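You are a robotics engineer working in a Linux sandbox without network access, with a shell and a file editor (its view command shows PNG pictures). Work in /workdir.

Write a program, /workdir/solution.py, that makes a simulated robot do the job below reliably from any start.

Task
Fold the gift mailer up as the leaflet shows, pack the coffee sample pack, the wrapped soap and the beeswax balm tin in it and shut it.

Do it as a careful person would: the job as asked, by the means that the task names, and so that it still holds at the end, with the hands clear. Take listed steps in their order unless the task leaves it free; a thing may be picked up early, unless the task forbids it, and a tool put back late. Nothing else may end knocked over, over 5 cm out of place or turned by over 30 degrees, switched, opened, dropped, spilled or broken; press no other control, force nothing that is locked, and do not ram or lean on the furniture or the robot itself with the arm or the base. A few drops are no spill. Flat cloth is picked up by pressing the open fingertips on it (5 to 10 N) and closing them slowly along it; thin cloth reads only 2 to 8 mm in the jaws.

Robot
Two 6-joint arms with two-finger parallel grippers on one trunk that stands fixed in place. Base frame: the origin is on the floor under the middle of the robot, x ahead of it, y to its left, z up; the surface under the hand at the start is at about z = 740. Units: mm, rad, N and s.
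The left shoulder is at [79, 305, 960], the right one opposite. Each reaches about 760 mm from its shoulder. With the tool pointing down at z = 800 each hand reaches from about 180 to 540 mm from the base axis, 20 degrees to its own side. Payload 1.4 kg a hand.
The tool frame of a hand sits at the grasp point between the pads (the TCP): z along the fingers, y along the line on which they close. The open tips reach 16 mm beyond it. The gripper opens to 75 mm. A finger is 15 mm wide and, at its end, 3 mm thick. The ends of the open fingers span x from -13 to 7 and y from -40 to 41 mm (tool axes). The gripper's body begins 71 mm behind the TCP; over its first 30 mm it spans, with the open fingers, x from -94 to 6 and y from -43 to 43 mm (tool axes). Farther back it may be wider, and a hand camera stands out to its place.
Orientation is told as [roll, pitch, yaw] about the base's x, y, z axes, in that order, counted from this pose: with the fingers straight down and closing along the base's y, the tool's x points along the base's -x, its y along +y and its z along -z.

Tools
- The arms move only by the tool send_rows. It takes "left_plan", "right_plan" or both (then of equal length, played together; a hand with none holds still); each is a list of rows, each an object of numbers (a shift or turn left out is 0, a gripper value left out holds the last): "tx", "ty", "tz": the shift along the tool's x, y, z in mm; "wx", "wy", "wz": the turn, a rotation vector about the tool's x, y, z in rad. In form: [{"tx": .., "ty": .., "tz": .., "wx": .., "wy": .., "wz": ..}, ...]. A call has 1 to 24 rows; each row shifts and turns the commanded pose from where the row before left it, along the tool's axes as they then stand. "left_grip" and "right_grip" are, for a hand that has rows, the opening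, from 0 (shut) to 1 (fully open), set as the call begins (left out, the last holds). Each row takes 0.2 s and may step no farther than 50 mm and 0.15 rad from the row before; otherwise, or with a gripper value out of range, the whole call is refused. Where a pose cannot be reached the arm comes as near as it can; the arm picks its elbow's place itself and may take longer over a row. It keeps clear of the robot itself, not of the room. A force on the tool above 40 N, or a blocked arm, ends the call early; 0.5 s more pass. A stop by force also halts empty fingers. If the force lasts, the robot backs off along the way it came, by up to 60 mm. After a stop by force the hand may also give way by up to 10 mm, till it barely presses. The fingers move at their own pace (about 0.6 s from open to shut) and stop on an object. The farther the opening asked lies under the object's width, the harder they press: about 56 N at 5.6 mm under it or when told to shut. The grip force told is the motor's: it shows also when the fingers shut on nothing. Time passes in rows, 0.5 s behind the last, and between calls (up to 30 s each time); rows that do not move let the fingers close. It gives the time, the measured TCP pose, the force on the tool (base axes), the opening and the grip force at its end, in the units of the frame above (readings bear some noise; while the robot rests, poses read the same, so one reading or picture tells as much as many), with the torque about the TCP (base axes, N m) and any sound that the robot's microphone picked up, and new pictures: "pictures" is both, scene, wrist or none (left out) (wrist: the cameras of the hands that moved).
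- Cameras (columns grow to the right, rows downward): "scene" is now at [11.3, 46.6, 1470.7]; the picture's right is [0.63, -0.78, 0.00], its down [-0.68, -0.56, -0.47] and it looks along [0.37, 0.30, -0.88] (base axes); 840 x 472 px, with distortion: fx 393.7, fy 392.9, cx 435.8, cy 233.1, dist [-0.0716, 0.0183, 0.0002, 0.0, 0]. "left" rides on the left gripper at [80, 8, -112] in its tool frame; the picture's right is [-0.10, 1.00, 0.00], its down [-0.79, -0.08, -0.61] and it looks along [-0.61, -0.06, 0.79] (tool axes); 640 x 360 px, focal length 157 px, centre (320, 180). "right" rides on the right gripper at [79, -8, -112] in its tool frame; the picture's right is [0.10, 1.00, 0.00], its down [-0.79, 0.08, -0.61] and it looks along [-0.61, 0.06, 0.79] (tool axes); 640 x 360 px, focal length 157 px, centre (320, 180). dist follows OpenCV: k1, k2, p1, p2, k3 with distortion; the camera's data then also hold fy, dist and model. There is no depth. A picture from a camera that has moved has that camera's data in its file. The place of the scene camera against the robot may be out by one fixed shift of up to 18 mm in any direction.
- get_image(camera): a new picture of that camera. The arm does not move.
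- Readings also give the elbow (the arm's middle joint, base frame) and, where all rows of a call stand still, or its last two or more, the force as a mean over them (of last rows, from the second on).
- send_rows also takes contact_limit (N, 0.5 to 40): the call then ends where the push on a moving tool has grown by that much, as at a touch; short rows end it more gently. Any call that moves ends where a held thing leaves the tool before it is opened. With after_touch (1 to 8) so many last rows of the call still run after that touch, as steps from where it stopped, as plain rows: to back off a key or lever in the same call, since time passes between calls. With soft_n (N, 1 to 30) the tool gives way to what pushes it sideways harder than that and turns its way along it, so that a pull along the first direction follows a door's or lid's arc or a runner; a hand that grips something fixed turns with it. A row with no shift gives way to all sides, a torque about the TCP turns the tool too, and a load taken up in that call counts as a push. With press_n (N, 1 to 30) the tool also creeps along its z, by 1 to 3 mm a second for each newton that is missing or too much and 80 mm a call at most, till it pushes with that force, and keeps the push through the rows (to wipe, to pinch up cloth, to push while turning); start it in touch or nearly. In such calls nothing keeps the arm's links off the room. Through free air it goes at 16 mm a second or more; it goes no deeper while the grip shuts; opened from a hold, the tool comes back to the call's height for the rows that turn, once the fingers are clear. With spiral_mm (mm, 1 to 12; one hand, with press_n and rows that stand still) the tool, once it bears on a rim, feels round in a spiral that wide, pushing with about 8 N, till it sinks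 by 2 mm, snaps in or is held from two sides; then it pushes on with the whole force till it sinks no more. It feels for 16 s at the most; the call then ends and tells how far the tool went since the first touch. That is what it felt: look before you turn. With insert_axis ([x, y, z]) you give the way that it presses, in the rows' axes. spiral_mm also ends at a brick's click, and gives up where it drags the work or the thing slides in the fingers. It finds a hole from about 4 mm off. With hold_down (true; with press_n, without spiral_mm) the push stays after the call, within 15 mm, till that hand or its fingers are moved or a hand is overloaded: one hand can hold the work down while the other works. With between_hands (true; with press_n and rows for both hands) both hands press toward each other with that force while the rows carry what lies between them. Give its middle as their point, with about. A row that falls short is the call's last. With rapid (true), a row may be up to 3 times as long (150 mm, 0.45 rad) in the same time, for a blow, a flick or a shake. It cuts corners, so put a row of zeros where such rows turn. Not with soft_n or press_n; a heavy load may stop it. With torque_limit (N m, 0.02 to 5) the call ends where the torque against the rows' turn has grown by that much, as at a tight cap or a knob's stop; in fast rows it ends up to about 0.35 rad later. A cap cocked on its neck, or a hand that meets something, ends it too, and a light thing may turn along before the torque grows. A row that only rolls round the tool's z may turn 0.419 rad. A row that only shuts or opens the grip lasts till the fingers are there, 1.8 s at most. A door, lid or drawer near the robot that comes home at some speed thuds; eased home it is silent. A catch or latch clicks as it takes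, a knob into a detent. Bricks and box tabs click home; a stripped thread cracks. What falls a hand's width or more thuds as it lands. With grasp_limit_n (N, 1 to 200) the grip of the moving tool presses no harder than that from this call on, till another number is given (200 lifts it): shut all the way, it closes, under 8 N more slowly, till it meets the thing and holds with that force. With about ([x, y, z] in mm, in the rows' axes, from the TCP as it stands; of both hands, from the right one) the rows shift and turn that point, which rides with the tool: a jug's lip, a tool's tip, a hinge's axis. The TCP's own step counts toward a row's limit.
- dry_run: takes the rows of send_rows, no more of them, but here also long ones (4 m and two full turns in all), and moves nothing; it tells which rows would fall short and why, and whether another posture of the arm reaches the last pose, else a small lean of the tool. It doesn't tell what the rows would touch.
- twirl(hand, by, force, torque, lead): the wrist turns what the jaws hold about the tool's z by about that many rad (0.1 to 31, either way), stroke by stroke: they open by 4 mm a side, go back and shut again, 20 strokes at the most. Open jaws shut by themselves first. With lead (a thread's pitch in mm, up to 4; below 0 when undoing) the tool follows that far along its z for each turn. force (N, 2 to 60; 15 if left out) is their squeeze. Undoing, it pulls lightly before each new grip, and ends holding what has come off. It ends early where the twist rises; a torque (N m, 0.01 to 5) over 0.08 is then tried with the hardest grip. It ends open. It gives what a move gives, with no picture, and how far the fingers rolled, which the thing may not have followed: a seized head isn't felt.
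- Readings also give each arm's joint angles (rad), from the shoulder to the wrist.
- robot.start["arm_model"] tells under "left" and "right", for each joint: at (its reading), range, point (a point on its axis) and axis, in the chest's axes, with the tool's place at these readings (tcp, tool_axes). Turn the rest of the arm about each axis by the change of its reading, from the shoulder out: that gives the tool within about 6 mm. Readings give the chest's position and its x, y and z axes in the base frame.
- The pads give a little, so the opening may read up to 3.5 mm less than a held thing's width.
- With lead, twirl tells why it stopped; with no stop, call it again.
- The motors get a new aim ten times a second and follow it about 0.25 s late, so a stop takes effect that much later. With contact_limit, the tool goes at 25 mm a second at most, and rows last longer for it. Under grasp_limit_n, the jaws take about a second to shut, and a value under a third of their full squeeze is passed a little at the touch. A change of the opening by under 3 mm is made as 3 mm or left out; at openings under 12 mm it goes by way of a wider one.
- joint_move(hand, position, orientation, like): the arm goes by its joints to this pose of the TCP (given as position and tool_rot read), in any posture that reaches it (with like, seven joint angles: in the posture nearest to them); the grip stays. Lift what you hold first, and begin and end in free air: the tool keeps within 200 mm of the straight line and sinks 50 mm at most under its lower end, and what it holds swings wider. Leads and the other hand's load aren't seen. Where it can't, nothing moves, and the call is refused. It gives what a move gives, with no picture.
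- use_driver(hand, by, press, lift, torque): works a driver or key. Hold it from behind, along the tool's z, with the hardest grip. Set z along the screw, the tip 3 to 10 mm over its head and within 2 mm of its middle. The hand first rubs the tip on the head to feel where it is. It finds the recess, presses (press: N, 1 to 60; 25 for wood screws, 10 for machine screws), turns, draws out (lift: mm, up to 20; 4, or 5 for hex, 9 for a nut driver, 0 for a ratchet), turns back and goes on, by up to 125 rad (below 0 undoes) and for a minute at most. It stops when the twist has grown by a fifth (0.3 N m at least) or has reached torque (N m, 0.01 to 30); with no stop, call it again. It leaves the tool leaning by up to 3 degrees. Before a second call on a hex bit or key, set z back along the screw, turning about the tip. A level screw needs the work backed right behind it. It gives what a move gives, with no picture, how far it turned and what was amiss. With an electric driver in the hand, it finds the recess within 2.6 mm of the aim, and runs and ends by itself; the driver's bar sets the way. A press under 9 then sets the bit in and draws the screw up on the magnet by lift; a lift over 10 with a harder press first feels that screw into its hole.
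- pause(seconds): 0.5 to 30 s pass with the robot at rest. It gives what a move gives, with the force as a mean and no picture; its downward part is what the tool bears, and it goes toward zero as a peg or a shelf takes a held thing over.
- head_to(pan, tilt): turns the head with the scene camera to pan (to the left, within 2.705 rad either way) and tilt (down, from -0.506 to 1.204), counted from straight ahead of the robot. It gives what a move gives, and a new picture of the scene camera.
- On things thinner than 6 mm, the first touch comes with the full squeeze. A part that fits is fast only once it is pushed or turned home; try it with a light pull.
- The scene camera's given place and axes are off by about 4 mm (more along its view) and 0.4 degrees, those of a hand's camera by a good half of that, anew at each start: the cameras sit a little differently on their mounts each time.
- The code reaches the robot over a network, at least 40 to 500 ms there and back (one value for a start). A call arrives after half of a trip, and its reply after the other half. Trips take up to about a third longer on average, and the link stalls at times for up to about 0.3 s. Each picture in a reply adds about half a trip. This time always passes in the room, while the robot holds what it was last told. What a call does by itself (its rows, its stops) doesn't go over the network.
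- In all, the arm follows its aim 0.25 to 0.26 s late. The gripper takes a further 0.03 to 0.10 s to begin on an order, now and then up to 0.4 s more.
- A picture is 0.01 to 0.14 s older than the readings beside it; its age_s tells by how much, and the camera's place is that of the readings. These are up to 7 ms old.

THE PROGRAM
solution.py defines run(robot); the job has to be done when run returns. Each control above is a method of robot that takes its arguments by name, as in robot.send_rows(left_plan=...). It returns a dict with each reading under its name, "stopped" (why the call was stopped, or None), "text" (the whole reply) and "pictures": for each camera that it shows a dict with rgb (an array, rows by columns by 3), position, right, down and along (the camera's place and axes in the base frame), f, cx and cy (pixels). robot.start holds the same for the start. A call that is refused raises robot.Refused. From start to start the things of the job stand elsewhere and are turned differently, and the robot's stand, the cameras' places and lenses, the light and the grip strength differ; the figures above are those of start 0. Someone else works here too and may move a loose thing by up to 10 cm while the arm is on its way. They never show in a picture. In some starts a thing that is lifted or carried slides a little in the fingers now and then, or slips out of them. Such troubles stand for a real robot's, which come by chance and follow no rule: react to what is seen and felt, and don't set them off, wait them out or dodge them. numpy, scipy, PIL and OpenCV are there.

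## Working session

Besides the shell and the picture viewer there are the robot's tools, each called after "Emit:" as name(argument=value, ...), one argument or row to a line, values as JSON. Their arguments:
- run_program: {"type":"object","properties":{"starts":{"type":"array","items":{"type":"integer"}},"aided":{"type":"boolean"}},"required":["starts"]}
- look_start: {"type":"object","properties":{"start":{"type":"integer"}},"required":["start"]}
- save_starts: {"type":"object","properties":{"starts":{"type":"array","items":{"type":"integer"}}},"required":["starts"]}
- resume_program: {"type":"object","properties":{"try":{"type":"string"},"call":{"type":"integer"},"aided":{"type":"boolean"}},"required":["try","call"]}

Start 0 reads:
t: 0.0
left_position: [354.0, 394.4, 953.6]
left_tool_rot: [0.009, 0.0, -0.007]
left_force: [0.7, 0.2, 0.7]
left_wrist_torque: [0.02, -0.01, 0.01]
left_opening: 75.0
left_grip_force: 0.0
left_joint angles: [-0.269, 0.302, 0.0, 1.581, 1.255, 1.578, -0.276]
left_elbow: [155.0, 326.1, 1212.1]
right_position: [305.9, -377.0, 950.7]
right_tool_rot: [-0.007, 0.009, -0.001]
right_force: [-0.6, 0.1, 0.3]
right_wrist_torque: [-0.02, 0.03, -0.03]
right_opening: 75.0
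right_grip_force: 0.1
right_joint angles: [-0.255, 0.12, 0.0, 1.817, 1.211, 1.58, -0.253]
right_elbow: [109.8, -313.0, 1222.0]
chest position: [-0.1, -0.1, 960.1]
chest axes: [[1.0, -0.0004, 0.0], [0.0004, 1.0, 0.0], [0.0, 0.0, 1.0]]
head pan, tilt: [0.684, 1.077]
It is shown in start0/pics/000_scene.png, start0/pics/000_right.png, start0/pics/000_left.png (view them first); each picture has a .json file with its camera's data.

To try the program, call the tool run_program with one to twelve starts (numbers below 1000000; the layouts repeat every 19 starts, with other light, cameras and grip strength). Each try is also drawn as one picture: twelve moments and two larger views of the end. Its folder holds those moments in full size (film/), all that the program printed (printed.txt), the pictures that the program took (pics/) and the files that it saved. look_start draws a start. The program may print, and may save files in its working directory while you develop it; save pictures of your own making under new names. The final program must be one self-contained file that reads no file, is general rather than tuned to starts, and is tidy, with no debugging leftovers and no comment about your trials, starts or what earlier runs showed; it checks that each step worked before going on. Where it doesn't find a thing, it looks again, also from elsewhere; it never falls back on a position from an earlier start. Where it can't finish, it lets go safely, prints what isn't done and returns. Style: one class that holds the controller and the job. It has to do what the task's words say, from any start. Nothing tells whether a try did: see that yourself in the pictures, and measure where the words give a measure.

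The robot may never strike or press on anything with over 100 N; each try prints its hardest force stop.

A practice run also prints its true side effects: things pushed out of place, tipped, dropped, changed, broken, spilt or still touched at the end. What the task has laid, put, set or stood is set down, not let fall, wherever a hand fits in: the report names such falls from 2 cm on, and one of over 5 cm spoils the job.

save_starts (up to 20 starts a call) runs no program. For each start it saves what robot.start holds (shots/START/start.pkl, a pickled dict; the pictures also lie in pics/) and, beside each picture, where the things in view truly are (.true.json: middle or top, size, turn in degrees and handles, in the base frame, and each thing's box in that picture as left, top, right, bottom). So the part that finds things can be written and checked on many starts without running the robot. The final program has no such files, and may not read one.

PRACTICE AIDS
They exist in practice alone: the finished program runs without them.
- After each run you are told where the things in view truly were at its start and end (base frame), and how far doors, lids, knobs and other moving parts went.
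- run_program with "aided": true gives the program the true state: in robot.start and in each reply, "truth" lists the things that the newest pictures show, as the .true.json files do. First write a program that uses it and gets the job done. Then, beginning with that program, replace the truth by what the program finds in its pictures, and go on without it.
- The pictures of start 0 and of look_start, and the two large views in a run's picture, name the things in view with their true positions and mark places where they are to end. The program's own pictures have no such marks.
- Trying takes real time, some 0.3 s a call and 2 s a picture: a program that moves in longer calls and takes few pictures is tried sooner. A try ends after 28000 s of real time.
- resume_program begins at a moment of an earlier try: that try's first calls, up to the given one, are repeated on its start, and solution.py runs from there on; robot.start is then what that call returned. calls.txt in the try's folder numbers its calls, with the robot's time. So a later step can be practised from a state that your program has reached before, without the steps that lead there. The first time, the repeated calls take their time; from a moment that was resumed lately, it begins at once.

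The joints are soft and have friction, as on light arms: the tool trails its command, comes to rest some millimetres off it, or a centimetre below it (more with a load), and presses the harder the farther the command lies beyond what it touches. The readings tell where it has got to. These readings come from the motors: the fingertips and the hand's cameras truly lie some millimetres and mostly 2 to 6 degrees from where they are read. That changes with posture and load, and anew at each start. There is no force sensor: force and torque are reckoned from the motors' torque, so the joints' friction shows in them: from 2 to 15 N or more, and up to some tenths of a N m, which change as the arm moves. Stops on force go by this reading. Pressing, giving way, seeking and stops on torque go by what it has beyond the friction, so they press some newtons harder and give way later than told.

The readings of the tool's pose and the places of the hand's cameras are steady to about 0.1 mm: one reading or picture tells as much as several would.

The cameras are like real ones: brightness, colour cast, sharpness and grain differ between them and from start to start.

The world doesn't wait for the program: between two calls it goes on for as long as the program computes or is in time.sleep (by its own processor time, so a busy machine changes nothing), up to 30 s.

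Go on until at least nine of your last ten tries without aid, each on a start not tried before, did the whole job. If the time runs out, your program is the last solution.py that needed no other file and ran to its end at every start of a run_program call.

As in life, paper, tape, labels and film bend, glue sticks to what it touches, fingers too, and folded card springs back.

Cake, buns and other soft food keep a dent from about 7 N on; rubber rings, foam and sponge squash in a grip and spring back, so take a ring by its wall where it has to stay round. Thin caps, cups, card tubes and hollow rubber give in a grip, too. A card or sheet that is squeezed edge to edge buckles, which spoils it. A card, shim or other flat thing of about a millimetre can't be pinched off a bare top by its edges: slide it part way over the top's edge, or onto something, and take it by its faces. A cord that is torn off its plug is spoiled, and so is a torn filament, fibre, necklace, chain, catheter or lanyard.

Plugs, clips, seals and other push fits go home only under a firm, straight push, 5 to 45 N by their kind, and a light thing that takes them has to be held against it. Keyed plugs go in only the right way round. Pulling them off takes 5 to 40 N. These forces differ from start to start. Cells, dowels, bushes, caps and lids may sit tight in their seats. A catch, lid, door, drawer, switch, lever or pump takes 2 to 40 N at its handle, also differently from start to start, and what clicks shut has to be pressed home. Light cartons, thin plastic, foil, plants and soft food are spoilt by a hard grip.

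```bash
cd /workdir; ls -laR . | head -50; cat start0/pics/*.json; nproc; free -g; python3 -c "import cv2, scipy, numpy; print(cv2.__version__, scipy.__version__, numpy.__version__)"
```

```text
.:
total 16
drwxr-xr-x  4 agent agent 4096 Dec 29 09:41 .
drwxr-xr-x 22 root  root  4096 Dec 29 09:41 ..
drwxr-xr-x  2 agent agent 4096 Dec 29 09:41 pics
drwxr-xr-x  3 agent agent 4096 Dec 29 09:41 start0

./pics:
total 8
drwxr-xr-x 2 agent agent 4096 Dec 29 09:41 .
drwxr-xr-x 4 agent agent 4096 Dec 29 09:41 ..

./start0:
total 12
drwxr-xr-x 3 agent agent 4096 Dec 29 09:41 .
drwxr-xr-x 4 agent agent 4096 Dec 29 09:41 ..
drwxr-xr-x 2 agent agent 4096 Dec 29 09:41 pics

./start0/pics:
total 1368
drwxr-xr-x 2 agent agent   4096 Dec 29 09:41 .
drwxr-xr-x 3 agent agent   4096 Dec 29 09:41 ..
-rw-r--r-- 1 agent agent    197 Jan  1  1970 000_left.json
-rw-r--r-- 1 agent agent 333553 Jan  1  1970 000_left.png
-rw-r--r-- 1 agent agent    198 Jan  1  1970 000_right.json
-rw-r--r-- 1 agent agent 376167 Jan  1  1970 000_right.png
-rw-r--r-- 1 agent agent    267 Jan  1  1970 000_scene.json
-rw-r--r-- 1 agent agent 663885 Jan  1  1970 000_scene.png
{"position": [275.3, 401.2, 1065.7], "right": [0.1048, 0.9945, 0.0071], "down": [0.7857, -0.0872, 0.6123], "along": [0.6096, -0.0586, -0.7906], "f": 157.0, "cx": 320.0, "cy": 180.0, "age_s": 0.039}{"position": [226.8, -384.1, 1062.8], "right": [-0.0958, 0.9954, -0.0071], "down": [0.7925, 0.0806, 0.6044], "along": [0.6022, 0.0523, -0.7966], "f": 157.0, "cx": 320.0, "cy": 180.0, "age_s": 0.046}{"position": [11.3, 46.6, 1470.7], "right": [0.6317, -0.7752, 0.0], "down": [-0.6823, -0.556, -0.4746], "along": [0.368, 0.2998, -0.8802], "f": 393.7, "cx": 435.8, "cy": 233.1, "fy": 392.9, "dist": [-0.0716, 0.0183, 0.0002, 0.0, 0], "model": "radial", "age_s":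 0.048}2
               total        used        free      shared  buff/cache   available
Mem:               3           0           3           0           0           3
Swap:              0           0           0
4.12.0 1.16.1 2.3.5
```

View /workdir/start0/pics/000_scene.png

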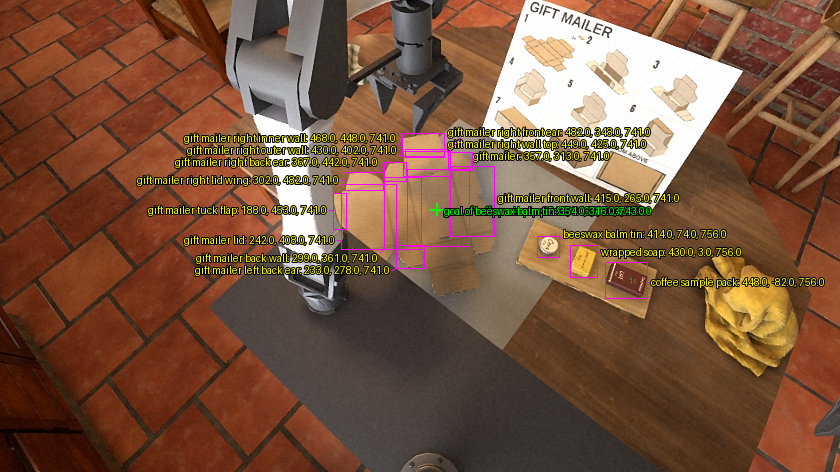

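View /workdir/start0/pics/000_right.png

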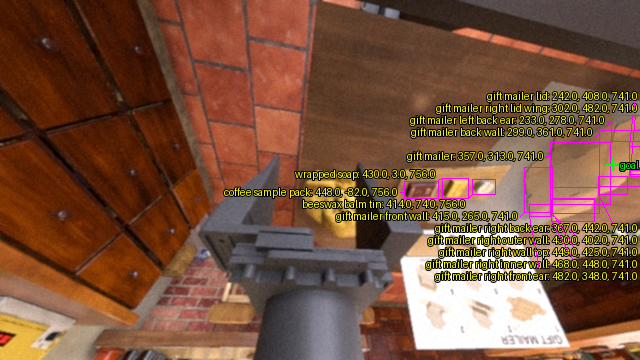

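View /workdir/start0/pics/000_left.png

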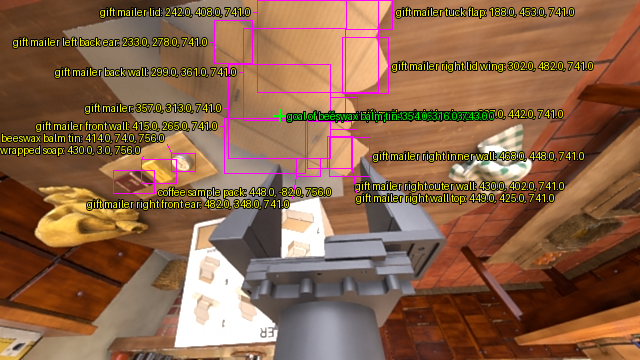

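Emit:
save_starts(
  starts=[0,1,2,3,4,5,6,7,8,9,10,11,12,13,14,15,16,17,18],
)

```text
shots/0: start.pkl, pics/000_scene.true.json, pics/000_right.true.json, pics/000_left.true.json
shots/1: start.pkl, pics/000_scene.true.json, pics/000_right.true.json, pics/000_left.true.json
shots/2: start.pkl, pics/000_scene.true.json, pics/000_right.true.json, pics/000_left.true.json
shots/3: start.pkl, pics/000_scene.true.json, pics/000_right.true.json, pics/000_left.true.json
shots/4: start.pkl, pics/000_scene.true.json, pics/000_right.true.json, pics/000_left.true.json
shots/5: start.pkl, pics/000_scene.true.json, pics/000_right.true.json, pics/000_left.true.json
shots/6: start.pkl, pics/000_scene.true.json, pics/000_right.true.json, pics/000_left.true.json
shots/7: start.pkl, pics/000_scene.true.json, pics/000_right.true.json, pics/000_left.true.json
shots/8: start.pkl, pics/000_scene.true.json, pics/000_right.true.json, pics/000_left.true.json
shots/9: start.pkl, pics/000_scene.true.json, pics/000_right.true.json, pics/000_left.true.json
shots/10: start.pkl, pics/000_scene.true.json, pics/000_right.true.json, pics/000_left.true.json
shots/11: start.pkl, pics/000_scene.true.json, pics/000_right.true.json, pics/000_left.true.json
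shots/12: start.pkl, pics/000_scene.true.json, pics/000_right.true.json, pics/000_left.true.json
shots/13: start.pkl, pics/000_scene.true.json, pics/000_right.true.json, pics/000_left.true.json
shots/14: start.pkl, pics/000_scene.true.json, pics/000_right.true.json, pics/000_left.true.json
shots/15: start.pkl, pics/000_scene.true.json, pics/000_right.true.json, pics/000_left.true.json
shots/16: start.pkl, pics/000_scene.true.json, pics/000_right.true.json, pics/000_left.true.json
shots/17: start.pkl, pics/000_scene.true.json, pics/000_right.true.json, pics/000_left.true.json
shots/18: start.pkl, pics/000_scene.true.json, pics/000_right.true.json, pics/000_left.true.json
```

```bash
cd /workdir; ls shots/0/pics; cat shots/0/pics/000_scene.true.json; echo; python3 -c "
import pickle
d=pickle.load(open('shots/0/start.pkl','rb'))
for k,v in d.items():
    if k=='pictures':
        for c,p in v.items(): print(c,{a:(b if a!='rgb' else b.shape) for a,b in p.items()})
    else: print(k,repr(v))
"
```

```text
000_left.json
000_left.png
000_left.true.json
000_right.json
000_right.png
000_right.true.json
000_scene.json
000_scene.png
000_scene.true.json
{"time_s": 0.0, "things": [{"name": "gift mailer", "centre": [357.0, 313.0, 741.0], "size": [176.0, 98.0, 3.0], "yaw": 51.0, "tilt": 0, "foot_top_z": [740.0, 743.0], "box": [407, 169, 469, 246]}, {"name": "coffee sample pack", "centre": [448.0, -82.0, 756.0], "size": [45.0, 70.0, 17.0], "yaw": -168.0, "tilt": 0, "foot_top_z": [748.0, 765.0], "box": [605, 262, 647, 298]}, {"name": "gift mailer inside", "top": [354.0, 316.0, 743.0], "size": [132.0, 71.0], "yaw": 51.0}, {"name": "wrapped soap", "centre": [430.0, 3.0, 756.0], "size": [54.0, 36.0, 17.0], "yaw": -168.0, "tilt": 0, "foot_top_z": [748.0, 765.0], "box": [570, 245, 597, 277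]}, {"name": "beeswax balm tin", "centre": [414.0, 74.0, 756.0], "size": [40.0, 40.0, 17.0], "yaw": -168.0, "tilt": 0, "foot_top_z": [748.0, 765.0], "box": [537, 236, 559, 257]}, {"name": "gift mailer right back ear", "centre": [367.0, 442.0, 741.0], "handles": [[380.0, 452.0, 741.0]], "moves": "turns", "axis": [0.77, -0.63, 0.0], "pivot": [352.0, 427.0, 741.0], "now": 0.0, "shut_open": [90.0, 0.0], "box": [384, 162, 406, 181]}, {"name": "gift mailer back wall", "centre": [299.0, 361.0, 741.0], "moves": "turns", "axis": [0.63, 0.77, 0.0], "pivot": [319.0, 344.0, 741.0], "now": -0.0, "shut_open": [90.0, 0.0], "box": [384, 177, 421, 249]}, {"name": "gift mailer right outer wall", "centre": [430.0, 402.0, 741.0], "moves": "turns", "axis": [0.77, -0.63, 0.0], "pivot": [413.0, 381.0, 741.0], "now": -0.0, "shut_open": [90.0, 0.0], "box": [403, 151, 450, 176]}, {"name": "gift mailer right wall top", "centre": [449.0, 425.0, 741.0], "moves": "turns", "axis": [0.77, -0.63, 0.0], "pivot": [447.0, 422.0, 741.0], "now": -0.0, "shut_open": [90.0, 0.0], "box": [405, 149, 444, 157]}, {"name": "gift mailer right lid wing", "centre": [302.0, 482.0, 741.0], "handles": [[305.0, 502.0, 741.0]], "moves": "turns", "axis": [0.77, -0.63, 0.0], "pivot": [292.0, 466.0, 741.0], "now": 0.0, "shut_open": [90.0, 0.0], "box": [345, 172, 383, 190]}, {"name": "gift mailer lid", "centre": [242.0, 408.0, 741.0], "moves": "turns", "axis": [0.63, 0.77, 0.0], "pivot": [278.0, 378.0, 741.0], "now": -0.0, "shut_open": [90.0, 0.0], "box": [341, 184, 396, 249]}, {"name": "gift mailer right inner wall", "centre": [468.0, 448.0, 741.0], "handles": [[479.0, 462.0, 741.0]], "moves": "turns", "axis": [0.77, -0.63, 0.0], "pivot": [451.0, 428.0, 741.0], "now": 0.0, "shut_open": [90.0, 0.0], "box": [402, 133, 444, 156]},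 {"name": "gift mailer right front ear", "centre": [482.0, 348.0, 741.0], "handles": [[489.0, 363.0, 741.0]], "moves": "turns", "axis": [0.77, -0.63, 0.0], "pivot": [470.0, 330.0, 741.0], "now": -0.0, "shut_open": [90.0, 0.0], "box": [448, 152, 472, 170]}, {"name": "gift mailer front wall", "centre": [415.0, 265.0, 741.0], "moves": "turns", "axis": [-0.63, -0.77, 0.0], "pivot": [395.0, 282.0, 741.0], "now": 0.0, "shut_open": [90.0, 0.0], "box": [450, 166, 494, 236]}, {"name": "gift mailer left back ear", "centre": [233.0, 278.0, 741.0], "handles": [[226.0, 264.0, 741.0]], "moves": "turns", "axis": [-0.77, 0.63, 0.0], "pivot": [244.0, 296.0, 741.0], "now": 0.0, "shut_open": [90.0, 0.0], "box": [396, 245, 424, 268]}, {"name": "gift mailer tuck flap", "centre": [188.0, 453.0, 741.0], "handles": [[176.0, 462.0, 741.0]], "moves": "turns", "axis": [0.63, 0.77, 0.0], "pivot": [205.0, 438.0, 741.0], "now": -0.0, "shut_open": [90.0, 0.0], "box": [333, 193, 346, 229]}]}
stopped None
text 't: 0.0\nleft_position: [354.0, 394.4, 953.6]\nleft_tool_rot: [0.009, 0.0, -0.007]\nleft_force: [0.7, 0.2, 0.7]\nleft_wrist_torque: [0.02, -0.01, 0.01]\nleft_opening: 75.0\nleft_grip_force: 0.0\nleft_joint angles: [-0.269, 0.302, 0.0, 1.581, 1.255, 1.578, -0.276]\nleft_elbow: [155.0, 326.1, 1212.1]\nright_position: [305.9, -377.0, 950.7]\nright_tool_rot: [-0.007, 0.009, -0.001]\nright_force: [-0.6, 0.1, 0.3]\nright_wrist_torque: [-0.02, 0.03, -0.03]\nright_opening: 75.0\nright_grip_force: 0.1\nright_joint angles: [-0.255, 0.12, 0.0, 1.817, 1.211, 1.58, -0.253]\nright_elbow: [109.8, -313.0, 1222.0]\nchest position: [-0.1, -0.1, 960.1]\nchest axes: [[1.0, -0.0004, 0.0], [0.0004, 1.0, 0.0], [0.0, 0.0, 1.0]]\nhead pan, tilt: [0.684, 1.077]'
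t 0.0
left_position [354.0, 394.4, 953.6]
left_tool_rot [0.009, 0.0, -0.007]
left_force [0.7, 0.2, 0.7]
left_wrist_torque [0.02, -0.01, 0.01]
left_opening 75.0
left_grip_force 0.0
left_joint angles [-0.269, 0.302, 0.0, 1.581, 1.255, 1.578, -0.276]
left_elbow [155.0, 326.1, 1212.1]
right_position [305.9, -377.0, 950.7]
right_tool_rot [-0.007, 0.009, -0.001]
right_force [-0.6, 0.1, 0.3]
right_wrist_torque [-0.02, 0.03, -0.03]
right_opening 75.0
right_grip_force 0.1
right_joint angles [-0.255, 0.12, 0.0, 1.817, 1.211, 1.58, -0.253]
right_elbow [109.8, -313.0, 1222.0]
chest position [-0.1, -0.1, 960.1]
chest axes [[1.0, -0.0004, 0.0], [0.0004, 1.0, 0.0], [0.0, 0.0, 1.0]]
head pan, tilt [0.684, 1.077]
scene {'position': array([  11.3,   46.6, 1470.7]), 'right': array([ 0.6317, -0.7752,  0.    ]), 'down': array([-0.6823, -0.556 , -0.4746]), 'along': array([ 0.368 ,  0.2998, -0.8802]), 'f': 393.7, 'cx': 435.8, 'cy': 233.1, 'fy': 392.9, 'dist': array([-0.0716,  0.0183,  0.0002,  0.    ,  0.    ]), 'model': 'radial', 'age_s': 0.048, 'rgb': (472, 840, 3)}
right {'position': array([ 226.8, -384.1, 1062.8]), 'right': array([-0.0958,  0.9954, -0.0071]), 'down': array([0.7925, 0.0806, 0.6044]), 'along': array([ 0.6022,  0.0523, -0.7966]), 'f': 157.0, 'cx': 320.0, 'cy': 180.0, 'age_s': 0.046, 'rgb': (360, 640, 3)}
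left {'position': array([ 275.3,  401.2, 1065.7]), 'right': array([0.1048, 0.9945, 0.0071]), 'down': array([ 0.7857, -0.0872,  0.6123]), 'along': array([ 0.6096, -0.0586, -0.7906]), 'f': 157.0, 'cx': 320.0, 'cy': 180.0, 'age_s': 0.039, 'rgb': (360, 640, 3)}
arm_model {'left': {'at': [-0.26843, 0.30194, 0.0, 1.58162, 1.25542, 1.57848, -0.27489], 'range': [[-2.58309, 3.01942], [-1.53589, 2.05949], [0.0, 0.0], [0.03491, 3.05433], [-1.53589, 1.53589], [0.03491, 3.10669], [-2.05949, 2.05949]], 'point': [[60.0, 300.0, -40.9], [79.3, 305.3, 0.0], [79.3, 305.3, 0.0], [155.0, 326.1, 252.1], [397.5, 392.9, 233.8], [435.8, 403.4, 159.9], [397.8, 393.2, 124.5]], 'axis': [[0.0, 0.0, -1.0], [-0.2653, 0.9642, 0.0], [0.0, 0.0, 0.0], [-0.2653, 0.9642, 0.0], [-0.2653, 0.9642, 0.0], [0.9642, 0.2653, 0.0027], [-0.0005, -0.0081, 1.0]], 'slides': [False, False, False, False, False, False, False], 'tcp': [353.8, 394.6, -6.6], 'tool_axes': [[-1.0, 0.0064, -0.0005], [0.0064, 0.9999, 0.0081], [0.0005, 0.0081, -1.0]]}, 'right': {'at': [-0.25412, 0.11956, 0.0, 1.81724, 1.21196, 1.58005, -0.2536], 'range': [[-2.58309, 3.01942], [-1.53589, 2.05949], [0.0, 0.0], [0.03491, 3.05433], [-1.53589, 1.53589], [0.03491, 3.10669], [-2.05949, 2.05949]], 'point': [[60.0, -300.0, -40.9], [79.4, -305.0, 0.0], [79.4, -305.0, 0.0], [109.9, -312.9, 262.1], [352.1, -375.9, 230.4], [389.8, -385.7, 156.1], [351.2, -376.0, 121.1]], 'axis': [[0.0, 0.0, 1.0], [0.2515, 0.9679, 0.0], [0.0, 0.0, 0.0], [0.2515, 0.9679, 0.0], [0.2515, 0.9679, 0.0], [-0.9678, 0.2515, 0.0074], [-0.0095, -0.0071, -0.9999]], 'slides': [False, False, False, False, False, False, False], 'tcp': [306.0, -376.9, -9.4], 'tool_axes': [[-1.0, 0.0007, 0.0095], [0.0006, 1.0, -0.0071], [-0.0095, -0.0071, -0.9999]]}}
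```

View /workdir/shots/0/pics/000_scene.png

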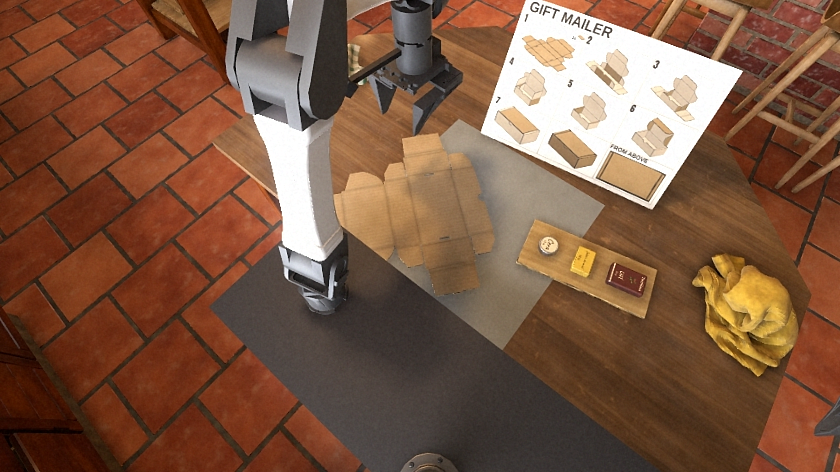

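```bash
cd /workdir; mkdir -p v; cat > mont.py <<'E'
import sys,cv2,numpy as np
def mont(files,out,cols,scale=1.0,labels=None):
    ims=[cv2.imread(f) if isinstance(f,str) else f for f in files]
    ims=[cv2.resize(i,None,fx=scale,fy=scale,interpolation=cv2.INTER_AREA if scale<1 else cv2.INTER_CUBIC) for i in ims]
    h=max(i.shape[0] for i in ims);w=max(i.shape[1] for i in ims)
    rows=(len(ims)+cols-1)//cols
    M=np.zeros((rows*h,cols*w,3),np.uint8)
    for k,i in enumerate(ims):
        r,c=divmod(k,cols);M[r*h:r*h+i.shape[0],c*w:c*w+i.shape[1]]=i
        if labels: cv2.putText(M,str(labels[k]),(c*w+5,r*h+20),0,0.6,(0,255,255),2)
    cv2.imwrite(out,M)
E
python3 -c "
from mont import *
for a in range(0,19,6):
    r=list(range(a+1,min(a+7,19)))
    if r: mont([f'shots/{i}/pics/000_scene.png' for i in r],f'v/m{a}.png',2,1,r)
import json
for i in range(19):
    T={}
    for c in ['scene','left','right']:
        for t in json.load(open(f'shots/{i}/pics/000_{c}.true.json'))['things']: T[t['name']]=t
    print(i,[(n[:6],T[n].get('centre',T[n].get('top')),T[n]['size'],T[n]['yaw']) for n in T if 'size' in T[n]])
"
```

```text
0 [('gift m', [357.0, 313.0, 741.0], [176.0, 98.0, 3.0], 51.0), ('coffee', [448.0, -82.0, 756.0], [45.0, 70.0, 17.0], -168.0), ('gift m', [354.0, 316.0, 743.0], [132.0, 71.0], 51.0), ('wrappe', [430.0, 3.0, 756.0], [54.0, 36.0, 17.0], -168.0), ('beeswa', [414.0, 74.0, 756.0], [40.0, 40.0, 17.0], -168.0)]
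1 [('gift m', [327.0, 201.0, 741.0], [176.0, 98.0, 3.0], -146.0), ('coffee', [460.0, -103.0, 756.0], [45.0, 70.0, 17.0], -82.0), ('gift m', [329.0, 197.0, 743.0], [132.0, 71.0], -146.0), ('wrappe', [374.0, -114.0, 756.0], [54.0, 36.0, 17.0], -82.0), ('beeswa', [302.0, -124.0, 756.0], [40.0, 40.0, 17.0], -82.0)]
2 [('gift m', [369.0, 198.0, 741.0], [176.0, 98.0, 3.0], -104.0), ('coffee', [403.0, -112.0, 756.0], [45.0, 70.0, 17.0], -2.0), ('gift m', [373.0, 197.0, 743.0], [132.0, 71.0], -104.0), ('wrappe', [400.0, -199.0, 756.0], [54.0, 36.0, 17.0], -2.0), ('beeswa', [398.0, -272.0, 756.0], [40.0, 40.0, 17.0], -2.0), ('goods ', [400.0, -187.0, 744.0], [110.0, 260.0, 8.0], -2.0)]
3 [('gift m', [430.0, 204.0, 741.0], [176.0, 98.0, 3.0], 165.0), ('coffee', [562.0, -87.0, 756.0], [45.0, 70.0, 17.0], -76.0), ('gift m', [429.0, 200.0, 743.0], [132.0, 71.0], 165.0), ('wrappe', [477.0, -108.0, 756.0], [54.0, 36.0, 17.0], -76.0), ('beeswa', [407.0, -126.0, 756.0], [40.0, 40.0, 17.0], -76.0)]
4 [('gift m', [348.0, 231.0, 741.0], [176.0, 98.0, 3.0], -36.0), ('coffee', [321.0, -233.0, 756.0], [45.0, 70.0, 17.0], -178.0), ('gift m', [351.0, 234.0, 743.0], [132.0, 71.0], -36.0), ('wrappe', [318.0, -146.0, 756.0], [54.0, 36.0, 17.0], -178.0), ('beeswa', [316.0, -73.0, 756.0], [40.0, 40.0, 17.0], -178.0), ('goods ', [319.0, -158.0, 744.0], [110.0, 260.0, 8.0], -178.0)]
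5 [('gift m', [506.0, 123.0, 741.0], [176.0, 98.0, 3.0], -73.0), ('coffee', [518.0, -233.0, 756.0], [45.0, 70.0, 17.0], -87.0), ('gift m', [509.0, 124.0, 743.0], [132.0, 71.0], -73.0), ('wrappe', [431.0, -237.0, 756.0], [54.0, 36.0, 17.0], -87.0), ('beeswa', [358.0, -241.0, 756.0], [40.0, 40.0, 17.0], -87.0), ('goods ', [443.0, -237.0, 744.0], [110.0, 260.0, 8.0], -87.0)]
6 [('gift m', [431.0, 188.0, 741.0], [176.0, 98.0, 3.0], -157.0), ('coffee', [626.0, -140.0, 756.0], [45.0, 70.0, 17.0], -88.0), ('gift m', [433.0, 184.0, 743.0], [132.0, 71.0], -157.0), ('wrappe', [539.0, -143.0, 756.0], [54.0, 36.0, 17.0], -88.0), ('beeswa', [466.0, -146.0, 756.0], [40.0, 40.0, 17.0], -88.0)]
7 [('gift m', [397.0, 146.0, 741.0], [176.0, 98.0, 3.0], -27.0), ('coffee', [616.0, -164.0, 756.0], [45.0, 70.0, 17.0], -118.0), ('gift m', [398.0, 149.0, 743.0], [132.0, 71.0], -27.0), ('wrappe', [539.0, -123.0, 756.0], [54.0, 36.0, 17.0], -118.0), ('beeswa', [475.0, -89.0, 756.0], [40.0, 40.0, 17.0], -118.0)]
8 [('gift m', [394.0, 220.0, 741.0], [176.0, 98.0, 3.0], -130.0), ('coffee', [405.0, -133.0, 756.0], [45.0, 70.0, 17.0], 83.0), ('gift m', [397.0, 217.0, 743.0], [132.0, 71.0], -130.0), ('wrappe', [491.0, -144.0, 756.0], [54.0, 36.0, 17.0], 83.0), ('beeswa', [563.0, -153.0, 756.0], [40.0, 40.0, 17.0], 83.0)]
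9 [('gift m', [406.0, 116.0, 741.0], [176.0, 98.0, 3.0], -103.0), ('coffee', [467.0, -207.0, 756.0], [45.0, 70.0, 17.0], -117.0), ('gift m', [410.0, 115.0, 743.0], [132.0, 71.0], -103.0), ('wrappe', [390.0, -167.0, 756.0], [54.0, 36.0, 17.0], -117.0), ('beeswa', [325.0, -134.0, 756.0], [40.0, 40.0, 17.0], -117.0), ('goods ', [400.0, -173.0, 744.0], [110.0, 260.0, 8.0], -117.0)]
10 [('gift m', [358.0, 258.0, 741.0], [176.0, 98.0, 3.0], -100.0), ('coffee', [421.0, -87.0, 756.0], [45.0, 70.0, 17.0], 103.0), ('gift m', [362.0, 257.0, 743.0], [132.0, 71.0], -100.0), ('wrappe', [506.0, -68.0, 756.0], [54.0, 36.0, 17.0], 103.0), ('beeswa', [577.0, -52.0, 756.0], [40.0, 40.0, 17.0], 103.0)]
11 [('gift m', [392.0, 343.0, 741.0], [176.0, 98.0, 3.0], -86.0), ('coffee', [495.0, -70.0, 756.0], [45.0, 70.0, 17.0], 128.0), ('gift m', [396.0, 343.0, 743.0], [132.0, 71.0], -86.0), ('wrappe', [563.0, -17.0, 756.0], [54.0, 36.0, 17.0], 128.0), ('beeswa', [621.0, 28.0, 756.0], [40.0, 40.0, 17.0], 128.0)]
12 [('gift m', [329.0, 52.0, 741.0], [176.0, 98.0, 3.0], -40.0), ('coffee', [513.0, -255.0, 756.0], [45.0, 70.0, 17.0], -101.0), ('gift m', [332.0, 55.0, 743.0], [132.0, 71.0], -40.0), ('wrappe', [428.0, -239.0, 756.0], [54.0, 36.0, 17.0], -101.0), ('beeswa', [356.0, -225.0, 756.0], [40.0, 40.0, 17.0], -101.0)]
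13 [('gift m', [391.0, 23.0, 741.0], [176.0, 98.0, 3.0], -49.0), ('coffee', [307.0, -287.0, 756.0], [45.0, 70.0, 17.0], 91.0), ('gift m', [394.0, 25.0, 743.0], [132.0, 71.0], -49.0), ('wrappe', [394.0, -285.0, 756.0], [54.0, 36.0, 17.0], 91.0), ('beeswa', [467.0, -283.0, 756.0], [40.0, 40.0, 17.0], 91.0), ('goods ', [382.0, -285.0, 744.0], [110.0, 260.0, 8.0], 91.0)]
14 [('gift m', [331.0, 241.0, 741.0], [176.0, 98.0, 3.0], -49.0), ('coffee', [441.0, -227.0, 756.0], [45.0, 70.0, 17.0], -120.0), ('gift m', [334.0, 244.0, 743.0], [132.0, 71.0], -49.0), ('wrappe', [365.0, -183.0, 756.0], [54.0, 36.0, 17.0], -120.0), ('beeswa', [302.0, -147.0, 756.0], [40.0, 40.0, 17.0], -120.0)]
15 [('gift m', [347.0, 152.0, 741.0], [176.0, 98.0, 3.0], -101.0), ('coffee', [457.0, -180.0, 756.0], [45.0, 70.0, 17.0], -83.0), ('gift m', [351.0, 151.0, 743.0], [132.0, 71.0], -101.0), ('wrappe', [371.0, -191.0, 756.0], [54.0, 36.0, 17.0], -83.0), ('beeswa', [298.0, -200.0, 756.0], [40.0, 40.0, 17.0], -83.0), ('goods ', [383.0, -190.0, 744.0], [110.0, 260.0, 8.0], -83.0)]
16 [('gift m', [337.0, 110.0, 741.0], [176.0, 98.0, 3.0], 139.0), ('coffee', [479.0, -204.0, 756.0], [45.0, 70.0, 17.0], -86.0), ('gift m', [334.0, 106.0, 743.0], [132.0, 71.0], 139.0), ('wrappe', [392.0, -211.0, 756.0], [54.0, 36.0, 17.0], -86.0), ('beeswa', [319.0, -217.0, 756.0], [40.0, 40.0, 17.0], -86.0), ('goods ', [404.0, -210.0, 744.0], [110.0, 260.0, 8.0], -86.0)]
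17 [('gift m', [367.0, 133.0, 741.0], [176.0, 98.0, 3.0], -81.0), ('coffee', [437.0, -128.0, 756.0], [45.0, 70.0, 17.0], -81.0), ('gift m', [371.0, 134.0, 743.0], [132.0, 71.0], -81.0), ('wrappe', [351.0, -141.0, 756.0], [54.0, 36.0, 17.0], -81.0), ('beeswa', [279.0, -152.0, 756.0], [40.0, 40.0, 17.0], -81.0), ('goods ', [363.0, -139.0, 744.0], [110.0, 260.0, 8.0], -81.0)]
18 [('gift m', [274.0, 232.0, 741.0], [176.0, 98.0, 3.0], -5.0), ('coffee', [279.0, -133.0, 756.0], [45.0, 70.0, 17.0], 152.0), ('gift m', [275.0, 236.0, 743.0], [132.0, 71.0], -5.0), ('wrappe', [319.0, -56.0, 756.0], [54.0, 36.0, 17.0], 152.0), ('beeswa', [353.0, 9.0, 756.0], [40.0, 40.0, 17.0], 152.0), ('goods ', [314.0, -66.0, 744.0], [110.0, 260.0, 8.0], 152.0)]
```

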